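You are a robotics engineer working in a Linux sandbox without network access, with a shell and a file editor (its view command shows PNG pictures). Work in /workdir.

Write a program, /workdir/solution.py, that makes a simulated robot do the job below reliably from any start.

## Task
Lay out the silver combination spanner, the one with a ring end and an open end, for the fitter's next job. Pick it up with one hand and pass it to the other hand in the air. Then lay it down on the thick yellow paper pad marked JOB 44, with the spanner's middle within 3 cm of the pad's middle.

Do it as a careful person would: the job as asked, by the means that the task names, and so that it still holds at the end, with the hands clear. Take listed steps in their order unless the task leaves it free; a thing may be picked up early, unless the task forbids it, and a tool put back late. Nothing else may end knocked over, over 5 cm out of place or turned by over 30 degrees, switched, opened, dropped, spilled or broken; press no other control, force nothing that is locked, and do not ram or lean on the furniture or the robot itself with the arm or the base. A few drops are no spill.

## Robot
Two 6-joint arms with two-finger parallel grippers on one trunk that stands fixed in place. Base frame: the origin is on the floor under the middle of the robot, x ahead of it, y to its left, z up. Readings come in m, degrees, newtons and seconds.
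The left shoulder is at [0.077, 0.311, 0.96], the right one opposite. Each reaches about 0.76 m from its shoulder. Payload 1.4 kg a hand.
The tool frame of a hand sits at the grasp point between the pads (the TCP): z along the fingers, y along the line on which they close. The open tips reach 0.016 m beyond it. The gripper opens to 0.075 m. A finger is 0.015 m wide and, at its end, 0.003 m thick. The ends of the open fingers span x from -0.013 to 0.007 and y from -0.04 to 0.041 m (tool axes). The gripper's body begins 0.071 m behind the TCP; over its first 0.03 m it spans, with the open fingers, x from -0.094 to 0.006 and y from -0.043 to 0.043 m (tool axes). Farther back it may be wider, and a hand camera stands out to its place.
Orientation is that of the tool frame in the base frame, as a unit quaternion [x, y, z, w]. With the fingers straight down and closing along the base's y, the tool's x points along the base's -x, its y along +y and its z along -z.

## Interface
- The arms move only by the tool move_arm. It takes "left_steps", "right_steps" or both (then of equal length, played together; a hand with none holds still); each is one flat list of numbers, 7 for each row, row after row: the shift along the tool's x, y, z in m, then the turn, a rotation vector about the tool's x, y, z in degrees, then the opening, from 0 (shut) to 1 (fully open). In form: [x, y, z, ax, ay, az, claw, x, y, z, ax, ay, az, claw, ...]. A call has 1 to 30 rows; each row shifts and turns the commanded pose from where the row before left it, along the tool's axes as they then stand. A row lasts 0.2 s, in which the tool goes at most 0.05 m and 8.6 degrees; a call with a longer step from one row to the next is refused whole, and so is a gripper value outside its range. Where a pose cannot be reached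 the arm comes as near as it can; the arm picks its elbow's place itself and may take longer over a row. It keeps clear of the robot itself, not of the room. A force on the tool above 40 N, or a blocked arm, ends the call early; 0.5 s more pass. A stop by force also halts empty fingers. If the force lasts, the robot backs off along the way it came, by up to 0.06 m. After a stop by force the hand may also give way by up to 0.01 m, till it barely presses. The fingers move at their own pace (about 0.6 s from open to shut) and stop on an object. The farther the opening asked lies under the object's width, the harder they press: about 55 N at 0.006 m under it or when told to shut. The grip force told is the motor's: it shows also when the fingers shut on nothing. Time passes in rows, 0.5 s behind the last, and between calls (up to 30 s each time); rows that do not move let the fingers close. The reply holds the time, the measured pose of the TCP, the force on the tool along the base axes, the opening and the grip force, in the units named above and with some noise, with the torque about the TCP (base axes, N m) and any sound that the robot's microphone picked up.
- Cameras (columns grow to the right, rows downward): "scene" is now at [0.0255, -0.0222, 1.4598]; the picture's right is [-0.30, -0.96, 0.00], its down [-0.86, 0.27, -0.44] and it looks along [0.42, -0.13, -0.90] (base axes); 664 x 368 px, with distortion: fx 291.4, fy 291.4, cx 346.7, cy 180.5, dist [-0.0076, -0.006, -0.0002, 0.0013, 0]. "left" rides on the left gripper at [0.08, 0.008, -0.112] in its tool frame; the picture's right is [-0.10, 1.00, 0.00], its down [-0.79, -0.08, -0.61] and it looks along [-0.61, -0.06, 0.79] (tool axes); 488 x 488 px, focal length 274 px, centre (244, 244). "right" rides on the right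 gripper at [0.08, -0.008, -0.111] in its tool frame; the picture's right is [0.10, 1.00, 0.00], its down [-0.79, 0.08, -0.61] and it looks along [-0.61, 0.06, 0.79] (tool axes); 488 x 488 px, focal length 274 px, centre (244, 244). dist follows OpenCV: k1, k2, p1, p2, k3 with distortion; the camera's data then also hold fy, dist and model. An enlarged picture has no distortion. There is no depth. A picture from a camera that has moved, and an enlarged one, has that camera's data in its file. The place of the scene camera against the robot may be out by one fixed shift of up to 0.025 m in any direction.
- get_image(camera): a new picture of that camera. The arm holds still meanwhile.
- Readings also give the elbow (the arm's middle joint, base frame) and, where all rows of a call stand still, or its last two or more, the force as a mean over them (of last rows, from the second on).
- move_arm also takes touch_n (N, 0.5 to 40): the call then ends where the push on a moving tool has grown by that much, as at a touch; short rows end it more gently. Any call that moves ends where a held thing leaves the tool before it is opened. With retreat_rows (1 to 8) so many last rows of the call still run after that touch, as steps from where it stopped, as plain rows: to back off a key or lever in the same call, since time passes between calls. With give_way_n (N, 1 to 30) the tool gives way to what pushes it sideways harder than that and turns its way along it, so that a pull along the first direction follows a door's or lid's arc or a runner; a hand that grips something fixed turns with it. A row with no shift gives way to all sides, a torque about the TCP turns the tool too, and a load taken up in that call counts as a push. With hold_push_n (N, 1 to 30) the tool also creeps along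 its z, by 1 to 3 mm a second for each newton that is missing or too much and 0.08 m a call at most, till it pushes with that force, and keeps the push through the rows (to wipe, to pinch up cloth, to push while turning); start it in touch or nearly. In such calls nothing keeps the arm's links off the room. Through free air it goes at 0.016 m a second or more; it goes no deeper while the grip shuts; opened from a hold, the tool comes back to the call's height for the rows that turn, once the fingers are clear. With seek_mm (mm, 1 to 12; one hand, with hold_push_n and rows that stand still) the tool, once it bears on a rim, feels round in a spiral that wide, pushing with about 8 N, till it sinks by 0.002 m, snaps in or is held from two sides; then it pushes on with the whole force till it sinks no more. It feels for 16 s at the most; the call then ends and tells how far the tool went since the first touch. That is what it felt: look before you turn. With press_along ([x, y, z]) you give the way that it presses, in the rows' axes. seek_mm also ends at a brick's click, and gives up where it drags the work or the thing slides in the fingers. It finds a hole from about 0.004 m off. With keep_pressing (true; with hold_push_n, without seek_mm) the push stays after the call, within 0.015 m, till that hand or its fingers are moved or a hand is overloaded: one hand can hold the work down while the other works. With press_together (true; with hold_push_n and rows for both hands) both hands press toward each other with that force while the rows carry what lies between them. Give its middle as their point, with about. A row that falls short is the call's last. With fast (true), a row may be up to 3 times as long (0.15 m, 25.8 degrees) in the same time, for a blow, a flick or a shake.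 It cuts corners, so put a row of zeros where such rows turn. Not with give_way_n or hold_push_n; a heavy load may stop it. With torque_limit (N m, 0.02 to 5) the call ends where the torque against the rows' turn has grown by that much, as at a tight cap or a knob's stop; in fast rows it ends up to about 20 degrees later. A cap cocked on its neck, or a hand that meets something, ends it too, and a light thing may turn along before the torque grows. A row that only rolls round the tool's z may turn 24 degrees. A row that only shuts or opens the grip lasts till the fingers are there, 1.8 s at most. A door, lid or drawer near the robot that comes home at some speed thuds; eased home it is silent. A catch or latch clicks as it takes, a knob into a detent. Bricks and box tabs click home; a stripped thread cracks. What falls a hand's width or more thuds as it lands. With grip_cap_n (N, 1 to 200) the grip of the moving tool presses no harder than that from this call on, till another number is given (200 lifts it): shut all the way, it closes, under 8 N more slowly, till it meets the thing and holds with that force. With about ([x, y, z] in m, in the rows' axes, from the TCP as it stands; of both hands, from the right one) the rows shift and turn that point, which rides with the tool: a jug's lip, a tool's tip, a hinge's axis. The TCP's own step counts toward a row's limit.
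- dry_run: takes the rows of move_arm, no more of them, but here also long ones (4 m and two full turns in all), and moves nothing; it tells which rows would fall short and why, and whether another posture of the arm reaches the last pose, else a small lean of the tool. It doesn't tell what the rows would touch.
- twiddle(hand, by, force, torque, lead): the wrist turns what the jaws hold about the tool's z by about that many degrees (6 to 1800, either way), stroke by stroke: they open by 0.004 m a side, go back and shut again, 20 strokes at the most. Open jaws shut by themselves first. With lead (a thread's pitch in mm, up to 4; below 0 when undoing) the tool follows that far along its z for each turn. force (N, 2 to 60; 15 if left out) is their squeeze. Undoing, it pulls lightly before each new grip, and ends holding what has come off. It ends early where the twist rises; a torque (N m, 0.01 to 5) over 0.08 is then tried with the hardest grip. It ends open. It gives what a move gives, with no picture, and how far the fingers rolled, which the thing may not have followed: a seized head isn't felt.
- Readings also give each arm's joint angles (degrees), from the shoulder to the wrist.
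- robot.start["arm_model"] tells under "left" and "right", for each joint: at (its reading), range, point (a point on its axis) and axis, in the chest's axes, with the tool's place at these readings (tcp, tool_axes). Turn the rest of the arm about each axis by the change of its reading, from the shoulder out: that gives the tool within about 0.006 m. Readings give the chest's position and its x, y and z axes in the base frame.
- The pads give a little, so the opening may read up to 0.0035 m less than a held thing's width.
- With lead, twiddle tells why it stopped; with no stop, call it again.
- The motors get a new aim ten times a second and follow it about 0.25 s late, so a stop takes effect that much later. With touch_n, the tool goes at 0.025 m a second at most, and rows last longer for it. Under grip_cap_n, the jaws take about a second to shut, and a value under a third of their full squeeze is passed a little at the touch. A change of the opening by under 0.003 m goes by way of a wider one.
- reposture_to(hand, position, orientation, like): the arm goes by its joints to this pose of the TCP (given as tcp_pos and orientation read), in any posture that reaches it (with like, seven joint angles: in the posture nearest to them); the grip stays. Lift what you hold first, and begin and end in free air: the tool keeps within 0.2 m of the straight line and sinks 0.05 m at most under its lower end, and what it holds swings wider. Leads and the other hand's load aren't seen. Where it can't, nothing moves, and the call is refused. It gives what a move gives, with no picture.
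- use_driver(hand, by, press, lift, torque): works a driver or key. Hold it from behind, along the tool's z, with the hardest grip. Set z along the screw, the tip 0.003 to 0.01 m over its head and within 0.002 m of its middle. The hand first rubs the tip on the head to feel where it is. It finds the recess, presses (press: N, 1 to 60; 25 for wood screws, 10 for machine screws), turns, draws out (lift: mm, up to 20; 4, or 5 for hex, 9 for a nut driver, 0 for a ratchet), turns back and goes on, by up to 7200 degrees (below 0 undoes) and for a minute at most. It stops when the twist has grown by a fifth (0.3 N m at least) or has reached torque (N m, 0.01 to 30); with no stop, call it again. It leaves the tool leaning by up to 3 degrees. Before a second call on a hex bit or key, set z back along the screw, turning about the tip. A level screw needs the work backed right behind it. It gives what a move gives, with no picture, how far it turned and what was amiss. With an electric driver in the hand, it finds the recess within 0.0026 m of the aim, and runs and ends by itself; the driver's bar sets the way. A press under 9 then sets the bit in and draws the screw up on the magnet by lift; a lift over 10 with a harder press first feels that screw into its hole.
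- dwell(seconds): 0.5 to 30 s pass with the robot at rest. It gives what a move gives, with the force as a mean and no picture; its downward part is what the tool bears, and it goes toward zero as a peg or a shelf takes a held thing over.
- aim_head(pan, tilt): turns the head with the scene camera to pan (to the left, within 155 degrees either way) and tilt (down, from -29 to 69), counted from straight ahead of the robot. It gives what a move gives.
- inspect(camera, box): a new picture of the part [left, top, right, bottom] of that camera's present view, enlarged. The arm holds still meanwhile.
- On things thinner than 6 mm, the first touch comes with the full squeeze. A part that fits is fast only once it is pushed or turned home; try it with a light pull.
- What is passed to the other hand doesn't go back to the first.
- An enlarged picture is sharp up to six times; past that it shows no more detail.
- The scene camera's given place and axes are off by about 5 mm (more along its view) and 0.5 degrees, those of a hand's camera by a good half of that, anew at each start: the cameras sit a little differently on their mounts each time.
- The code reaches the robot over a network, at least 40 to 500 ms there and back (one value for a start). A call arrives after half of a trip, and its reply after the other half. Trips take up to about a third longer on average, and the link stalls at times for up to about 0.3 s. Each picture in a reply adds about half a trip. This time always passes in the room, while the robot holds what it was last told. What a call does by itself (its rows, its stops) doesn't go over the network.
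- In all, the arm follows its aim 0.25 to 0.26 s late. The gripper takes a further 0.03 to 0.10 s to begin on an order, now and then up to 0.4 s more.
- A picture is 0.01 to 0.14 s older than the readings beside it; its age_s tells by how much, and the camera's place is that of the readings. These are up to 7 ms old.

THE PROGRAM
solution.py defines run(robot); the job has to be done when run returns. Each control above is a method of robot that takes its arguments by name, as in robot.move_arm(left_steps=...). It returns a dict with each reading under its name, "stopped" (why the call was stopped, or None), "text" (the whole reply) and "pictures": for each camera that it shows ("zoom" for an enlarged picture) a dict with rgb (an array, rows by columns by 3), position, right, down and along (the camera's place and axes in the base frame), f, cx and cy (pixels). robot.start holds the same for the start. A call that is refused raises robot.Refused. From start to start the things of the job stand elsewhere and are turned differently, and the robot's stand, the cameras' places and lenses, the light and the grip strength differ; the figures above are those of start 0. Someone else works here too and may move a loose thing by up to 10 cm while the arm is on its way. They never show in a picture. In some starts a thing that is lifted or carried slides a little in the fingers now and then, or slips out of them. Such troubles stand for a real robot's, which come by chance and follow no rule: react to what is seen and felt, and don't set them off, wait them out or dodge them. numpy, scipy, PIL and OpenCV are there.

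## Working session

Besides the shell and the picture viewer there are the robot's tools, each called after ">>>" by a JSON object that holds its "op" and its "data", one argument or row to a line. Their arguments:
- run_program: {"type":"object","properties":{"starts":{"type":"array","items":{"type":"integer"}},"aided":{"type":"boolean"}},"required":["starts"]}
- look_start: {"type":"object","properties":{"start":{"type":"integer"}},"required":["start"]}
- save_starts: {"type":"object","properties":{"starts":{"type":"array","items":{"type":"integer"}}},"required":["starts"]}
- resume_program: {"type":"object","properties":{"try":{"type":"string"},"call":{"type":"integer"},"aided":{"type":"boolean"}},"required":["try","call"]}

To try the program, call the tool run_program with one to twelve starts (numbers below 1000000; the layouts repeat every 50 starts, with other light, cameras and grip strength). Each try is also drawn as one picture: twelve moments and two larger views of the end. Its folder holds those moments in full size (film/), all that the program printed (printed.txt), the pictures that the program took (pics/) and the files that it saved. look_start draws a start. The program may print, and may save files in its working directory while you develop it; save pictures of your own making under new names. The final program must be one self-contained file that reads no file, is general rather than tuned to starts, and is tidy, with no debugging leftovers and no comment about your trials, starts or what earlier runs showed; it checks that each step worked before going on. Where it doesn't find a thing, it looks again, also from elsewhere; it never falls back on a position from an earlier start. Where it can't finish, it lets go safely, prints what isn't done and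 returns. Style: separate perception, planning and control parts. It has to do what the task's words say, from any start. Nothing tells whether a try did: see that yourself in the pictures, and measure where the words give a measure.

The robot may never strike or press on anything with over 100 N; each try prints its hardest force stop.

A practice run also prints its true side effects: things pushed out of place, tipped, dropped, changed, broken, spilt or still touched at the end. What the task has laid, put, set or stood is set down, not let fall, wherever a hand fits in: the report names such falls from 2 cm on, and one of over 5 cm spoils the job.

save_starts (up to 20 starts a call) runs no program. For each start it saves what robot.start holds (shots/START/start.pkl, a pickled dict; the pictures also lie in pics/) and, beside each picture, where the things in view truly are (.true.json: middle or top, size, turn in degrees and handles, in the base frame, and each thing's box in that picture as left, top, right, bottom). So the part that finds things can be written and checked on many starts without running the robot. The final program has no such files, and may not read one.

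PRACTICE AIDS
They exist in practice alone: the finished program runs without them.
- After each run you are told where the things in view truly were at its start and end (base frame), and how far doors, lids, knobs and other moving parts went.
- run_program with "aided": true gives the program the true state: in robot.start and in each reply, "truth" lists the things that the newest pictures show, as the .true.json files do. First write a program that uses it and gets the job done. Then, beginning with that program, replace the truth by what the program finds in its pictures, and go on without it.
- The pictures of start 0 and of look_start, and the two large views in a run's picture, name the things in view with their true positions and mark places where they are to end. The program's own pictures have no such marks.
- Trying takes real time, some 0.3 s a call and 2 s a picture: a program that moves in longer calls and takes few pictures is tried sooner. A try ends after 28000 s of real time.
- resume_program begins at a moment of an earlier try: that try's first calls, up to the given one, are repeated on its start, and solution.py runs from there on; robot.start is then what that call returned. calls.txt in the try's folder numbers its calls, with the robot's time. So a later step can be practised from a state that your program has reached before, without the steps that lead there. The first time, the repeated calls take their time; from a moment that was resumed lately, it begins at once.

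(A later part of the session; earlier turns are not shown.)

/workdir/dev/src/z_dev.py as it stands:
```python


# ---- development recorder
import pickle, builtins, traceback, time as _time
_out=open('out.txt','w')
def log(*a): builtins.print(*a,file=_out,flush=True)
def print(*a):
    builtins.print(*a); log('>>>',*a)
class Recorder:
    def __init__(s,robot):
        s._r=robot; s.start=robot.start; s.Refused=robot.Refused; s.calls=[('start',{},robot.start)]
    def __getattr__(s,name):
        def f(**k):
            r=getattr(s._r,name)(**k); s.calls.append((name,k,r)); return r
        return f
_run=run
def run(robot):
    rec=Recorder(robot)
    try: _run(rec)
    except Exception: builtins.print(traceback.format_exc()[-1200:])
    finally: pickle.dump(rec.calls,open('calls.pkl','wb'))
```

```bash
cd /workdir; ls; ls dev dev/src runs; wc -l dev/src/*; cat dev/build.sh; cat dev/src/a_geometry.py dev/src/b_perception.py
```

```text
dev
pics
runs
shots
solution.py
start0
dev:
build.sh
e1.py
e2.py
e3.py
e4.py
e5.py
kin.py
lib.py
list.py
m0.png
m12.png
m18.png
m24.png
m6.png
mont.py
r1.py
r2.py
r3.py
rect.py
s1.py
src
t1.py
t2.py
t3.py
t4.py
t5.py
v.png
v2.png

dev/src:
a_geometry.py
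b_perception.py
c_planning.py
d_control.py
z_dev.py

runs:
002_start1
004_start0
005_start0
006_start0
007_start0
008_start1
008_start10
008_start2
008_start3
008_start4
008_start5
008_start6
008_start7
008_start8
008_start9
009_start1
009_start10
009_start3
009_start4
   63 dev/src/a_geometry.py
  325 dev/src/b_perception.py
  271 dev/src/c_planning.py
  391 dev/src/d_control.py
   21 dev/src/z_dev.py
 1071 total
#!/bin/bash
cd /workdir/dev/src
if [ "$1" = final ]; then cat a_geometry.py b_perception.py c_planning.py d_control.py > /workdir/solution.py
else cat a_geometry.py b_perception.py c_planning.py d_control.py z_dev.py $1 > /workdir/solution.py; fi
"""Lay the combination spanner out on the yellow job pad, passing it from the left hand to the right.

The file has four parts: geometry, perception, planning and control. Lengths are in metres, angles in
degrees and places in the robot's base frame unless something else is said.
"""
import itertools

import cv2
import numpy as np
from scipy.spatial.transform import Rotation

# ======================================================================================================
# Geometry
# ======================================================================================================

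X, Y, UP = np.eye(3)
FINGERS_DOWN = np.diag([-1.0, 1.0, -1.0])


def unit(vector):
    return np.asarray(vector, float) / np.linalg.norm(vector, axis=-1, keepdims=True)


def turn(axis, angle):
    return Rotation.from_rotvec(unit(axis) * angle, degrees=True).as_matrix()


def heading(angle):
    return turn(UP, angle) @ X


def bearing(vector):
    return np.degrees(np.arctan2(vector[1], vector[0]))


class Pose:
    """A frame: its origin p, and the matrix R whose columns are its axes."""

    def __init__(self, p, R):
        self.p = np.array(p, float)
        self.R = np.array(R, float)

    def __matmul__(self, other):
        return Pose(self.at(other.p), self.R @ other.R)

    def inverse(self):
        return Pose(-self.p @ self.R, self.R.T)

    def at(self, local):
        return self.p + np.asarray(local) @ self.R.T

    def shifted(self, shift):
        return Pose(self.p + shift, self.R)

    def stepped(self, step):
        """The pose after a step (shift, rotation vector) along its own axes."""
        return self @ Pose(step[:3], Rotation.from_rotvec(step[3:], degrees=True).as_matrix())

    def step_to(self, other):
        relative = self.inverse() @ other
        return np.r_[relative.p, Rotation.from_matrix(relative.R).as_rotvec(degrees=True)]


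# ======================================================================================================
# Perception
# ======================================================================================================

BENCH_TOP = 0.76                        # nominal: it centres the searches, the hand cameras then measure
BLOCK_TOP = BENCH_TOP + 0.03            # the cork block, and about the other low things on the bench
PAD_TOP = BENCH_TOP + 0.008
PAD_HALF = np.array([0.0635, 0.038])
PAD_BINDING = 0.006
RING_AT, HEAD_AT = -0.077, 0.0718       # centres of the spanner's two ends, from its middle
SHANK = np.array([[-0.067, 0.0056], [-0.05, 0.005], [0.0, 0.0055], [0.042, 0.0062], [0.059, 0.0083]])


class Outline:
    """The edges of a flat thing: points in its own frame, each with its direction, height and part name."""

    def __init__(self):
        self.points, self.tangents = np.empty((0, 3)), np.empty((0, 3))
        self.half, self.wall, self.part = np.empty(0), np.empty(0, bool), np.empty(0, str)

    def add(self, part, corners, half_thickness, wall=True, spacing=0.001):
        """Add a run of edge that has the material on its left. Without a wall only its near rim shows."""
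        corners = np.c_[corners, np.zeros(len(corners))]
        run = np.r_[0, np.cumsum(np.linalg.norm(np.diff(corners, axis=0), axis=1))]
        count = int(run[-1] / spacing) + 1
        ends = np.column_stack([np.interp(np.linspace(0, run[-1], count + 1), run, c) for c in corners.T])
        self.points = np.vstack([self.points, (ends[1:] + ends[:-1]) / 2])
        self.tangents = np.vstack([self.tangents, unit(np.diff(ends, axis=0))])
        self.half = np.r_[self.half, [half_thickness] * count]
        self.wall = np.r_[self.wall, [wall] * count]
        self.part = np.r_[self.part, [part] * count]

    def edges(self, pose, eye):
        """Points, tangents and part names of the rims that show from eye, in the thing's frame."""
        sight = unit(pose.inverse().at(eye) - self.points)
        far = np.flatnonzero(self.wall & ((sight * np.cross(self.tangents, UP)).sum(axis=1) > 0.15))
        index = np.r_[np.arange(len(self.points)), far]
        heights = np.sign(sight[:, 2].mean()) * np.r_[self.half, -self.half[far]]
        return self.points[index] + np.outer(heights, UP), self.tangents[index], self.part[index]


def spanner_outline():
    """The spanner, with x from the ring toward the open end."""
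    def arc(centre, radius, first, last):
        angles = np.radians(np.linspace(first, last, 40))
        return centre + radius * np.c_[np.cos(angles), np.sin(angles)]

    ring, head = (RING_AT, 0.0), (HEAD_AT, 0.0015)
    jaw = [[0.0858, -0.0024], [0.0716, -0.0057], [0.0668, 0.0003], [0.0678, 0.0071], [0.0815, 0.0109]]
    outline = Outline()
    outline.add("ring", arc(ring, 0.0099, 32, 328), 0.0045)
    outline.add("ring", arc(ring, 0.0099, -32, 32), 0.0045, wall=False)
    outline.add("ring", arc(ring, 0.007, 360, 0), 0.0045)
    outline.add("shank", SHANK[::-1], 0.0018, spacing=0.002)
    outline.add("shank", SHANK * [1, -1], 0.0018, spacing=0.002)
    outline.add("head", arc(head, 0.0144, 44, 150), 0.0027)
    outline.add("head", arc(head, 0.0144, 150, 224), 0.0027, wall=False)
    outline.add("head", arc(head, 0.0144, 224, 342), 0.0027)
    outline.add("head", jaw, 0.0027)
    return outline


def pad_outline():
    """The pad's yellow face; the red binding lies along its +y side."""
    long, wide = PAD_HALF
    corners = [[-long, -wide], [long, -wide], [long, wide - PAD_BINDING], [-long, wide - PAD_BINDING]]
    outline = Outline()
    for part, first, second in zip(("foot", "right", "top", "left"), corners, corners[1:] + corners[:1]):
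        outline.add(part, [first, second], 0.0, wall=False, spacing=0.002)
    return outline


SPANNER, PAD = spanner_outline(), pad_outline()


def edge_field(image):
    """Edge direction (as a doubled angle) at each pixel, about equally strong for faint and bold edges."""
    smooth = cv2.GaussianBlur(image, (0, 0), 0.8)
    across, down = (cv2.Sobel(smooth, cv2.CV_32F, dx, 1 - dx, scale=1 / 8) for dx in (1, 0))
    scale = 2 * cv2.GaussianBlur((across ** 2 + down ** 2).mean(axis=2), (0, 0), 2.0) + 1.5 ** 2
    return np.dstack([(across ** 2 - down ** 2).mean(axis=2), (2 * across * down).mean(axis=2)]) / scale[..., None]


def doubled(directions):
    return np.c_[directions[:, 0] ** 2 - directions[:, 1] ** 2, 2 * directions[:, 0] * directions[:, 1]]


def sample(image, pixels):
    return cv2.remap(image, pixels.astype(np.float32), None, cv2.INTER_LINEAR)


def correlate(image, kernel):
    return cv2.filter2D(image, -1, kernel.astype(np.float32), borderType=cv2.BORDER_CONSTANT)


def gripper_screens(tool, width):
    """A gripper's body and two fingers, each as the corners of a convex body, with some margin."""
    def slab(xs, ys, z):
        return [(x, y, z) for x in xs for y in ys]

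    bodies = [slab((-0.094, 0.012), (-0.07, 0.07), -0.06) + slab((-0.094, 0.012), (-0.07, 0.07), -0.1)]
    for side in (1, -1):
        bodies.append(slab((-0.003, 0.009), side * (width / 2 + np.array([-0.001, 0.006])), 0.019)
                      + slab((-0.07, 0.009), side * (width / 2 + np.array([-0.001, 0.027])), -0.06))
    return [tool.at(body) for body in bodies]


def spanner_screen(spanner):
    """The corners of a box round the spanner's shank."""
    return spanner.at(list(itertools.product((-0.088, 0.088), (-0.009, 0.009), (-0.003, 0.003))))


class View:
    """A picture and its camera. The convex bodies in `screens` hide what lies behind them."""

    def __init__(self, picture, screens=()):
        self.rgb = picture["rgb"].astype(np.float32)
        self.eye = np.array(picture["position"], float)
        self.axes = unit([picture["right"], picture["down"], picture["along"]])
        self.focal = np.array([picture["f"], picture.get("fy", picture["f"])])
        self.centre = np.array([picture["cx"], picture["cy"]]) - 0.5
        hidden = np.ones(self.rgb.shape[:2], np.uint8)
        hidden[2:-2, 2:-2] = 0
        for body in screens:
            cv2.fillConvexPoly(hidden, cv2.convexHull(self.project(body).astype(np.int32)), 1)
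        self.clear = 1 - hidden.astype(np.float32)
        self.field = edge_field(self.rgb)
        bench_grey = np.maximum(np.median(self.rgb[hidden == 0], axis=0), 1)
        self.colours = cv2.GaussianBlur(self.rgb, (0, 0), 1.0) / bench_grey

    def project(self, points):
        local = (np.asarray(points) - self.eye) @ self.axes.T
        return self.centre + self.focal * local[..., :2] / np.maximum(local[..., 2:], 1e-3)

    def slide(self, points, height):
        """Move points along their lines of sight to the given height."""
        rays = np.asarray(points) - self.eye
        return self.eye + rays * (height - self.eye[2]) / rays[..., 2:]

    def shows(self, points):
        return sample(self.clear, self.project(points)[None])[0] > 0.99


class TopView:
    """A view as seen from straight above on a level plane: columns run along x and rows along y."""

    def __init__(self, view, centre, reach, cell):
        self.view, self.centre, self.cell = view, np.array(centre, float), cell
        xs, ys = (np.arange(c - r, c + r, cell) for c, r in zip(centre, reach))
        self.points = np.dstack([*np.meshgrid(xs, ys), np.full((len(ys), len(xs)), centre[2])])
        self.pixels = view.project(self.points)
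        self.clear = cv2.erode(self.of(view.clear), np.ones((5, 5)))

    def of(self, image):
        return sample(image, self.pixels)

    def peaks(self, scores, count, apart):
        """The cells with the best scores, at least `apart` from each other."""
        scores, cells = scores.copy(), []
        for _ in range(count):
            cell = cv2.minMaxLoc(scores)[3]
            cells.append(cell[::-1])
            cv2.circle(scores, cell, int(apart / self.cell), -1e9, -1)
        return cells


class Sighting:
    """A thing's pose and, for each part of its outline, the share in view and the share of that borne out."""

    def __init__(self, pose, shown, support):
        self.pose, self.shown, self.support = pose, shown, support
        self.score = sum(shown[part] * (support[part] - 0.45) for part in shown)
        self.whole = False

    def bears_out(self, part, shown, support):
        return self.shown[part] >= shown and self.support[part] >= support


def fit(view, outline, start, expected, spread, slack):
    """Pull an outline from the pose `start` onto the picture's edges, which are first sought within `slack`.

    It is held to the pose `expected` by `spread`, the standard deviations of shift and turn in its own axes.
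    """
    pose, spread = start, np.array(spread, float)
    per_metre = view.focal[0] / np.linalg.norm(start.p - view.eye)
    finest = max(0.8, 0.0004 * per_metre)
    steps = np.linspace(-2.5, 2.5, 21)
    for width in np.r_[np.geomspace(max(slack * per_metre, finest), finest, 20), [finest] * 12]:
        local, tangents, parts = outline.edges(pose, view.eye)
        pixels, shown = view.project(pose.at(local)), view.shows(pose.at(local))
        normals = unit(view.project(pose.at(local + 1e-4 * tangents)) - pixels)[:, ::-1] * [1, -1]
        probes = sample(view.field, pixels[:, None] + width * steps[:, None] * normals[:, None])
        strength = np.maximum((probes * doubled(normals)[:, None]).sum(axis=2), 0) * shown[:, None]
        pull = strength ** 2 * np.exp(-steps ** 2 / 2)
        offsets = width * (pull @ steps) / (pull.sum(axis=1) + 1e-6)
        weights = np.minimum(pull.max(axis=1) / 0.25, 1) / (3 * width) ** 2
        slopes = np.column_stack([((view.project(pose.stepped(nudge).at(local)) - pixels) * normals).sum(axis=1)
                                  for nudge in np.diag(spread) * 0.01]) / 0.01
        system = slopes.T @ (weights[:, None] * slopes) + np.eye(6)
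        drive = slopes.T @ (weights * offsets) + pose.step_to(expected) / spread
        pose = pose.stepped(np.linalg.solve(system, drive) * spread)
    borne = np.minimum(strength[:, np.abs(steps) <= 1].max(axis=1) / 0.5, 1)
    members = {str(part): parts == part for part in np.unique(parts)}
    return Sighting(pose, {part: shown[of].mean() for part, of in members.items()},
                    {part: borne[of].sum() / max(shown[of].sum(), 1) for part, of in members.items()})


def spanner_candidates(top, yaws, heights, count):
    """Slide the spanner's ring, shank and head over a top view; give the poses where the three agree best."""
    view, level = top.view, top.centre[2]
    field = cv2.GaussianBlur(edge_field(top.of(view.rgb)) * top.clear[..., None], (0, 0), 0.001 / top.cell)

    def agreement(attitude, part, anchor):
        pose = Pose(top.centre, attitude)
        local, tangents, parts = SPANNER.edges(pose, view.eye)
        points = view.slide(pose.at(local[parts == part] - anchor * X), level)
        cells = np.rint((points - top.centre)[:, 1::-1] / top.cell).astype(int)
        half = np.abs(cells).max(axis=0)
        kernel = np.zeros((*(2 * half + 1), 2))
        np.add.at(kernel, tuple((cells + half).T), -doubled(tangents[parts == part] @ attitude.T) / len(cells))
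        return np.sqrt(np.maximum(sum(correlate(field[..., k], kernel[..., k]) for k in (0, 1)), 0))

    def offset_by(scores, offset):
        return cv2.warpAffine(scores, np.c_[np.eye(2), -offset[:2] / top.cell], scores.shape[::-1])

    best, choice, options = np.zeros_like(top.clear), np.zeros(top.clear.shape, int), []
    ring = agreement(np.eye(3), "ring", RING_AT)
    for yaw in yaws:
        shank = agreement(turn(UP, yaw), "shank", 0.0)
        for attitude in (turn(UP, yaw), turn(UP, yaw) @ turn(X, 180)):
            head = agreement(attitude, "head", HEAD_AT)
            for height in heights:
                along = heading(yaw) * (view.eye[2] - level) / (view.eye[2] - height)
                scores = shank + offset_by(ring, RING_AT * along) + offset_by(head, HEAD_AT * along)
                choice[scores > best] = len(options)
                best = np.maximum(best, scores)
                options.append((height, attitude))
    picks = [(top.points[cell], *options[choice[cell]]) for cell in top.peaks(best, count, apart=0.006)]
    return [Pose(view.slide(point, height), attitude) for point, height, attitude in picks]


def find_spanner(view, expected, shift, swing, rise):
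    """Look for the spanner within `shift` sideways, `swing` in yaw and `rise` in height of the expected pose.

    Gives None unless the picture bears out the shank and an end; with both ends the sighting is `whole`.
    """
    top = TopView(view, expected.p, (shift + 0.11, shift + 0.11), 0.001)
    yaws = bearing(expected.R[:, 0]) + np.arange(-swing, swing + 1, 2)
    heights = expected.p[2] + np.linspace(-rise, rise, 2 * int(rise / np.linalg.norm(expected.p - view.eye) / 0.025) + 3)
    spread = (shift, shift, rise, 2, 10, swing)
    best = max((fit(view, SPANNER, start, Pose(expected.p, start.R), spread, slack=0.002)
                for start in spanner_candidates(top, yaws, heights, 5)), key=lambda sighting: sighting.score)
    ends = [best.bears_out(end, shown=0.6, support=0.55) for end in ("ring", "head")]
    best.whole = all(ends)
    return best if best.bears_out("shank", shown=0.5, support=0.6) and any(ends) else None


def track_spanner(view, known):
    """Correct the spanner's place and yaw from close by, where only one end shows; its height stays."""
    spread = (0.006, 0.006, 0.0002, 0.2, 0.2, 3)
    starts = [known.shifted(known.R @ [along, across, 0]) for along in (-0.005, 0, 0.005) for across in (-0.004, 0.004)]
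    best = max((fit(view, SPANNER, start, known, spread, slack=0.003) for start in starts),
               key=lambda sighting: sighting.score)
    end_seen = any(best.bears_out(end, shown=0.5, support=0.55) for end in ("ring", "head"))
    return best.pose if best.bears_out("shank", shown=0.3, support=0.7) and end_seen else None


def is_yellow(colours):
    red, green, blue = np.moveaxis(colours, -1, 0)
    return (green > 1.4) & (green > 0.9 * red) & (green < 1.2 * red) & (blue < 0.86 * green)


def is_red(colours):
    red, green, blue = np.moveaxis(colours, -1, 0)
    return (red > 1.35 * green) & (red > 1.35 * blue)


def find_pad(view, centre, reach):
    """Look for a yellow rectangle of the pad's size with a red binding; `whole` if its place is fixed both ways."""
    top = TopView(view, [*centre[:2], PAD_TOP], reach, 0.002)
    yellow = is_yellow(top.of(view.colours)).astype(np.float32)
    marks = np.arange(-45, 46) * top.cell
    grid = np.dstack(np.meshgrid(marks, marks))
    yaws, scores = np.arange(0, 180, 4), []
    for yaw in yaws:
        beyond = (np.abs(grid @ turn(UP, yaw)[:2, :2]) - PAD_HALF + [0, PAD_BINDING / 2]).max(axis=2)
        face, border = beyond < 0, (beyond > 0.003) & (beyond < 0.014)
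        scores.append((correlate((1.5 * yellow - 0.5) * top.clear, face)
                       + correlate((0.15 - 1.15 * yellow) * top.clear, border)) / face.sum())
    scores, sightings = np.array(scores), []
    for cell in top.peaks(scores.max(axis=0), 2, apart=0.05):
        if scores[:, cell[0], cell[1]].max() < 0.27:
            continue
        for half_turn in (0, 180):
            attitude = turn(UP, yaws[scores[:, cell[0], cell[1]].argmax()] + half_turn)
            start = Pose(top.points[cell] + attitude[:, 1] * PAD_BINDING / 2, attitude)
            sighting = fit(view, PAD, start, start, (0.02, 0.02, 0.012, 3, 3, 6), slack=0.004)
            binding = sighting.pose.at([[x, PAD_HALF[1] - PAD_BINDING / 2, 0] for x in np.linspace(-0.058, 0.058, 30)])
            shown = view.shows(binding)
            redness = is_red(sample(view.colours, view.project(binding)[None])[0])[shown].sum()
            if shown.sum() < 8 or redness > 0.3 * shown.sum():
                sighting.score += redness / len(binding)
                sightings.append(sighting)
    if not sightings:
        return None
    best = max(sightings, key=lambda sighting: sighting.score)
    best.whole = all(any(best.bears_out(side, shown=0.4, support=0.55) for side in pair)
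                     for pair in (("foot", "top"), ("left", "right")))
    return best


def find_cork(view, centre, reach):
    """Points that cover the top of the cork block, as far as the view shows it."""
    top = TopView(view, [*centre[:2], BLOCK_TOP], reach, 0.001)
    red, green, blue = np.moveaxis(cv2.GaussianBlur(top.of(view.colours), (0, 0), 1.5), -1, 0)
    cork = (red > 1.45) & (green > 0.68 * red) & (green < 0.89 * red) & (blue < 0.88 * green) & (top.clear > 0.5)
    cork = cv2.morphologyEx(cork.astype(np.uint8), cv2.MORPH_OPEN, np.ones((5, 5)))
    cork = cv2.morphologyEx(cork, cv2.MORPH_CLOSE, np.ones((25, 25)))
    covered = np.zeros_like(cork)
    for patch in cv2.findContours(cork, cv2.RETR_EXTERNAL, cv2.CHAIN_APPROX_SIMPLE)[0]:
        if cv2.contourArea(patch) * top.cell ** 2 > 0.0008:
            cv2.fillConvexPoly(covered, cv2.convexHull(patch), 1)
    return top.points[::4, ::4][covered[::4, ::4] > 0]
```

```bash
cd /workdir; cat dev/src/c_planning.py
```

```text
# ======================================================================================================
# Planning
# ======================================================================================================

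FINGER_CORNER = np.array([-0.003, 0.0, 0.016])      # the fingers' lowest point when the hand leans, in tool axes
BODY_CORNERS = np.array([[-0.094, -0.043, -0.071], [-0.094, 0.043, -0.071]])
HAND_CAMERA = np.array([0.08, 0.0, -0.112])
PARKED = {"left": Pose([0.27, 0.47, 0.98], FINGERS_DOWN), "right": Pose([0.27, -0.45, 0.98], FINGERS_DOWN)}
CARRY_HEIGHT = BLOCK_TOP + 0.045
LOOK_ABOVE, READY_ABOVE, TAKE_LOOK_ABOVE, HOVER_ABOVE = 0.085, 0.032, 0.055, 0.05


class ArmModel:
    """An arm's kinematics: a turn about the vertical, three joints in an upright plane, wrist yaw and roll."""

    JOINTS = [0, 1, 3, 4, 5, 6]                     # the readings' third joint is rigid
    SQUARE = np.array([0.0, 0.0, 90.0, 90.0, 90.0, 0.0])

    def __init__(self, start, side):
        model = start["arm_model"][side]
        chest = Pose(start["chest position"], np.transpose(start["chest axes"]))
        self.at, self.range = np.array(model["at"])[self.JOINTS], np.array(model["range"])[self.JOINTS]
        self.points = chest.at(model["point"])[self.JOINTS]
        self.axes = unit(np.array(model["axis"])[self.JOINTS] @ chest.R.T)
        self.tool = chest @ Pose(model["tcp"], Rotation.from_matrix(np.transpose(model["tool_axes"])).as_matrix())
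        points, axes, tool = self.chain(self.SQUARE)
        wrist = np.r_[points[5, :2], points[4, 2]]
        self.signs = np.sign([axes[0, 2], axes[4, 0], axes[5, 2]])
        self.base, self.wrist = points[0], tool.inverse().at(wrist)
        self.shoulder, self.upper, self.fore, self.link = (
            complex(link[0], link[2]) for link in np.diff(np.vstack([points[:4], wrist]), axis=0))

    def chain(self, angles):
        """Each joint's point and axis, and the tool's pose."""
        moved, points, axes = Pose(np.zeros(3), np.eye(3)), [], []
        for point, axis, change in zip(self.points, self.axes, angles - self.at):
            points.append(moved.at(point))
            axes.append(moved.R @ axis)
            rotation = turn(axis, change)
            moved = moved @ Pose(point - rotation @ point, rotation)
        return np.array(points), np.array(axes), moved @ self.tool

    def forward(self, angles):
        return self.chain(angles)[2]

    def inverse(self, tool):
        """The joint angles for a tool pose, limits aside, or None where the arm is too short."""
        wrist = tool.at(self.wrist) - self.base
        azimuth = np.arctan2(wrist[1], wrist[0])
        cos, sin = np.cos(azimuth), np.sin(azimuth)
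        hand = np.array([[cos, sin, 0], [-sin, cos, 0], [0, 0, 1]]) @ tool.R @ FINGERS_DOWN
        pitch, roll = np.arctan2(hand[0, 2], hand[2, 2]), np.arctan2(hand[1, 0], hand[1, 1])
        yaw = -np.arcsin(np.clip(hand[1, 2], -1, 1))
        span = complex(np.hypot(*wrist[:2]), wrist[2]) - self.shoulder - self.link * np.exp(-1j * pitch)
        upper, fore = abs(self.upper), abs(self.fore)
        bend = (abs(span) ** 2 - upper ** 2 - fore ** 2) / (2 * upper * fore)
        if abs(bend) > 1:
            return None
        bend = np.arccos(bend)
        lift = np.angle(self.upper) - np.angle(span / (upper + fore * np.exp(-1j * bend)))
        elbow = bend + np.angle(self.fore / self.upper)
        return self.SQUARE + np.degrees([self.signs[0] * azimuth, lift, elbow, pitch - lift - elbow,
                                         self.signs[1] * yaw, self.signs[2] * roll])

    def strain(self, *tools):
        """How awkward the worst of these poses is: 0 if easy, infinite at a joint's limit or a straight elbow."""
        worst = 0.0
        for tool in tools:
            angles = self.inverse(tool)
            if angles is None:
                return np.inf
            margin = np.minimum(angles - self.range[:, 0], self.range[:, 1] - angles).min()
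            if margin < 2 or angles[2] < 22:
                return np.inf
            worst = max(worst, (max(8 - margin, 0) / 4) ** 2 + (max(40 - angles[2], 0) / 10) ** 2)
        return worst

    def toward_shoulder(self, point):
        return unit((self.base - point) * [1, 1, 0])


class Grasp:
    """A way to hold the spanner across its width, from above.

    place: where along the spanner; facing: 1 if the hand's camera is on the side of the open end, else -1;
    pitch: how far the fingers lean that way; roll: their lean about the spanner; depth: how far their tips
    reach under the spanner's middle plane; resting: whether the tips stop on what the spanner lies on.
    """

    def __init__(self, place, facing, pitch, roll, depth, resting=False):
        self.place, self.facing, self.pitch, self.roll = place, facing, pitch, roll
        self.depth, self.resting = depth, resting
        self.width = {RING_AT: 0.0195, HEAD_AT: 0.0285}.get(place, 2 * np.interp(place, *SHANK.T) + 0.001)
        self.on_end = place in (RING_AT, HEAD_AT)
        self.opening = self.width + 0.022
        self.lean = turn(X, roll) @ np.diag([facing, facing, 1.0])
        self.attitude = self.lean @ np.diag([1.0, -1.0, -1.0]) @ turn(Y, pitch)

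    def tool(self, spanner, above=0.0, place=None):
        """The tool's pose for this grasp, or so far above it (and over another place, if one is given)."""
        if place is None:
            place = self.place + (0.006 * self.facing if self.on_end and not self.resting else 0.0)
        tips = place * X + self.lean[:, 2] * (above - self.depth)
        return upright(spanner) @ Pose(tips - self.attitude @ FINGER_CORNER, self.attitude)

    def lookout(self, spanner, above):
        """The pose so far above the grasp from which the hand's camera sees the whole spanner."""
        return self.tool(spanner, above + self.depth, place=-self.facing * 0.0019 * (self.pitch - 16))

    def clears_end(self):
        """Whether the fingers' sloping backs stay off the spanner's end behind them."""
        room = self.facing * self.place + (0.069 if self.facing > 0 else 0.061)
        rise = (0.004 if self.resting else self.depth) + (0.0045 if self.facing > 0 else 0.0027)
        return self.on_end or room > rise * np.tan(np.radians(43 + self.pitch))


def upright(spanner):
    """The spanner's frame with z upward, whichever face lies on top."""
    return spanner if spanner.R[2, 2] > 0 else Pose(spanner.p, spanner.R * [1, -1, -1])


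def tilt_of(spanner):
    return np.degrees(np.arcsin(spanner.R[2, 0]))


def steadied(spanner, least_tilt):
    """The pose without roll, and without a tilt that is small enough to be the camera's own."""
    along = spanner.R[:, 0] if abs(tilt_of(spanner)) > least_tilt else unit(spanner.R[:, 0] * [1, 1, 0])
    across = unit(np.cross(UP, along)) * np.sign(spanner.R[2, 2])
    return Pose(spanner.p, np.column_stack([along, across, np.cross(along, across)]))


def fouled(tool, opening, points):
    """How many of the points lie within the gripper or between its fingers."""
    x, y, z = tool.inverse().at(points).T
    back = FINGER_CORNER[2] - z
    return np.count_nonzero((back > -0.002) & (x < 0.011) & (x > -0.007 - 0.93 * np.minimum(back, 0.1))
                            & (np.abs(y) < opening / 2 + 0.006 + 0.25 * back))


def lowness(tool):
    """A cost that grows as the gripper's body comes down toward the low things on the bench."""
    return (max(BLOCK_TOP + 0.02 - tool.at(BODY_CORNERS)[:, 2].min(), 0) / 0.012) ** 2


def distance_from(spanner, points):
    """The least level distance between the spanner's axis and the points."""
    along, across = ((points - spanner.p)[:, :2] @ upright(spanner).R[:2, :2]).T
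    return np.hypot(np.maximum(np.abs(along) - 0.08, 0), across).min(initial=np.inf)


def cheapest(options):
    """The choice of the cheapest (cost, choice) pair, or None if none is possible."""
    cost, choice = min(options, key=lambda option: option[0], default=(np.inf, None))
    return choice if np.isfinite(cost) else None


def plan_pick(model, spanner, cork, to_pass, failed, facings=(1, -1)):
    """Choose a grasp on the lying spanner: toward one end if it is to be passed on, else near its middle."""
    def options():
        for facing, place in itertools.product(facings, (RING_AT, HEAD_AT, *np.arange(-4, 5) * 0.01)):
            if to_pass and facing * place > -0.025:
                continue
            point = spanner.at(place * X)
            raised = point[2] > BENCH_TOP + 0.019
            on_cork = raised and np.linalg.norm((cork - point)[:, :2], axis=1).min(initial=np.inf) < 0.014
            repeats = sum(abs(place - grasp.place) < 0.015 for grasp in failed)
            for pitch, roll in itertools.product((26, 20, 14), np.arange(-10, 11) * 2.5):
                grasp = Grasp(place, facing, pitch, roll, depth=0.012, resting=on_cork or not raised)
                cost = model.strain(grasp.tool(spanner), grasp.tool(spanner, READY_ABOVE))
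                if np.isinf(cost) or not grasp.clears_end():
                    continue
                touching = grasp.tool(spanner, 0.008 if grasp.resting else 0.0)
                if not grasp.resting:
                    cost += (roll / 15) ** 2 + (0 if to_pass or not grasp.on_end else 2)
                elif grasp.on_end:
                    cost += (roll / 9) ** 2 + (2.5 if place == RING_AT else 3.5)
                else:
                    cost += (roll / (3 if on_cork else 5)) ** 2 + (2 if on_cork else 1)
                cost += 25 * (facing * place + 0.04 if to_pass and not grasp.on_end else 0 if to_pass else abs(place))
                cost += lowness(touching) + (26 - pitch) / 15 + 1.5 * repeats
                if not on_cork:
                    cost += 3 * np.sqrt(fouled(touching, grasp.opening, cork))
                yield cost, grasp

    return cheapest(options())


def plan_look(model, spanner, grasp, above):
    """A reachable pose, as like the grasp's as may be, from which the hand's camera sees the whole spanner."""
    poses = ((roll, Grasp(0.0, grasp.facing, grasp.pitch, roll, 0.0).lookout(spanner, above))
             for roll in np.arange(-14, 15) * 2.5)
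    return cheapest((model.strain(pose) + ((roll - grasp.roll) / 10) ** 2, pose) for roll, pose in poses)


def plan_take(spanner, giver, facing):
    """The taking hand's grasp: as near the middle as leaves room between the two hands' cameras."""
    def options():
        far_end = RING_AT if facing > 0 else HEAD_AT
        for place, pitch in itertools.product((*(-facing * np.arange(0, 9) * 0.005), far_end), (22, 26, 30)):
            grasp = Grasp(place, facing, pitch, 0.0, depth=0.012 if place == far_end else 0.009)
            gap = np.linalg.norm(grasp.tool(spanner).at(HAND_CAMERA) - giver.at(HAND_CAMERA))
            if grasp.clears_end():
                yield 30 * abs(place) + abs(pitch - 26) / 8 + (max(0.055 - gap, 0) / 0.005) ** 2, grasp

    return cheapest(options())


def plan_offer(giver_model, taker_model, held, facing, depth, things):
    """The giving hand's pose for the pass: the spanner level over bare bench, about `depth` ahead of the robot,
    with its free end toward the taker. `held` is its pose in the giver's tool frame."""
    def options():
        for x, y, yaw, roll in itertools.product(depth - np.arange(3) * 0.015, np.arange(-7, 4) * 0.02,
                                                 (-90, -100, -80), (0, -4, 4, -8, 8)):
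            spanner = Pose([x, y, CARRY_HEIGHT], turn(UP, yaw + 90 - 90 * facing) @ turn(X, roll))
            giver = spanner @ held.inverse()
            cost = giver_model.strain(giver) + taker_model.strain(take.tool(spanner),
                                                                  take.lookout(spanner, TAKE_LOOK_ABOVE))
            if np.isfinite(cost):
                crowding = max(0.03 - distance_from(spanner, things), 0) / 0.03
                yield cost + crowding + (roll / 6) ** 2 + abs(yaw + 90) / 40 + abs(y) * 3, giver

    level = Pose(np.zeros(3), np.eye(3))
    take = plan_take(level, held.inverse(), -facing)
    return cheapest(options())


def plan_lay(model, held, target, cork, prefer):
    """The tool's pose that lays the spanner flat with its middle at `target`, as near the yaw `prefer` as may be."""
    def options():
        inward = model.toward_shoulder(target)
        for yaw, roll, short in itertools.product(np.arange(0, 360, 5), np.arange(-8, 9) * 4, (0, 0.007, 0.014)):
            spanner = Pose(target + short * inward, turn(UP, yaw) @ turn(X, roll))
            tool = spanner @ held.inverse()
            cost = model.strain(tool, tool.shifted(0.02 * UP))
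            if np.isfinite(cost):
                cost += (roll / 10) ** 2 + (short / 0.008) ** 2 + abs((yaw - prefer + 180) % 360 - 180) / 60
                cost += 3 * np.sqrt(fouled(tool, 0.04, cork)) + max(0.03 - distance_from(spanner, cork), 0) * 400
                yield cost, tool

    return cheapest(options())


def plan_rise(model, tool, height):
    """The pose so much higher, drawn in toward the shoulder as far as the arm's reach demands."""
    poses = ((inward, tool.shifted(height * UP + inward * model.toward_shoulder(tool.p)))
             for inward in np.arange(0, 17) * 0.005)
    return cheapest((model.strain(pose) + inward / 0.02, pose) for inward, pose in poses)


def straight_path(start, end, stride):
    """Poses along the straight line, at most `stride` and 6 degrees apart."""
    step = start.step_to(end)
    count = int(max(np.linalg.norm(step[:3]) / stride, np.linalg.norm(step[3:]) / 6)) + 1
    return [start.stepped(step * share) for share in np.arange(1, count + 1) / count]


def joint_path(model, start, first, end, stride):
    """Poses along an even turn of the joints from the angles `first`, never sagging under the straight line."""
    last, poses = model.inverse(end), [start]
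    for share in np.linspace(0, 1, 11)[1:-1]:
        pose = model.forward(first + (last - first) * share)
        poses.append(pose.shifted(UP * max(start.p[2] + (end.p[2] - start.p[2]) * share - pose.p[2], 0)))
    poses.append(end)
    steps = np.array([a.step_to(b) for a, b in zip(poses, poses[1:])])
    rows = np.r_[0, np.cumsum(np.maximum(np.linalg.norm(steps[:, :3], axis=1) / stride,
                                         np.linalg.norm(steps[:, 3:], axis=1) / 6) + 1e-6)]
    marks = np.interp(np.linspace(0, rows[-1], int(rows[-1]) + 2)[1:-1], rows, np.arange(len(poses)))
    return [poses[int(mark)].stepped(steps[int(mark)] * (mark % 1)) for mark in marks] + [end]
```

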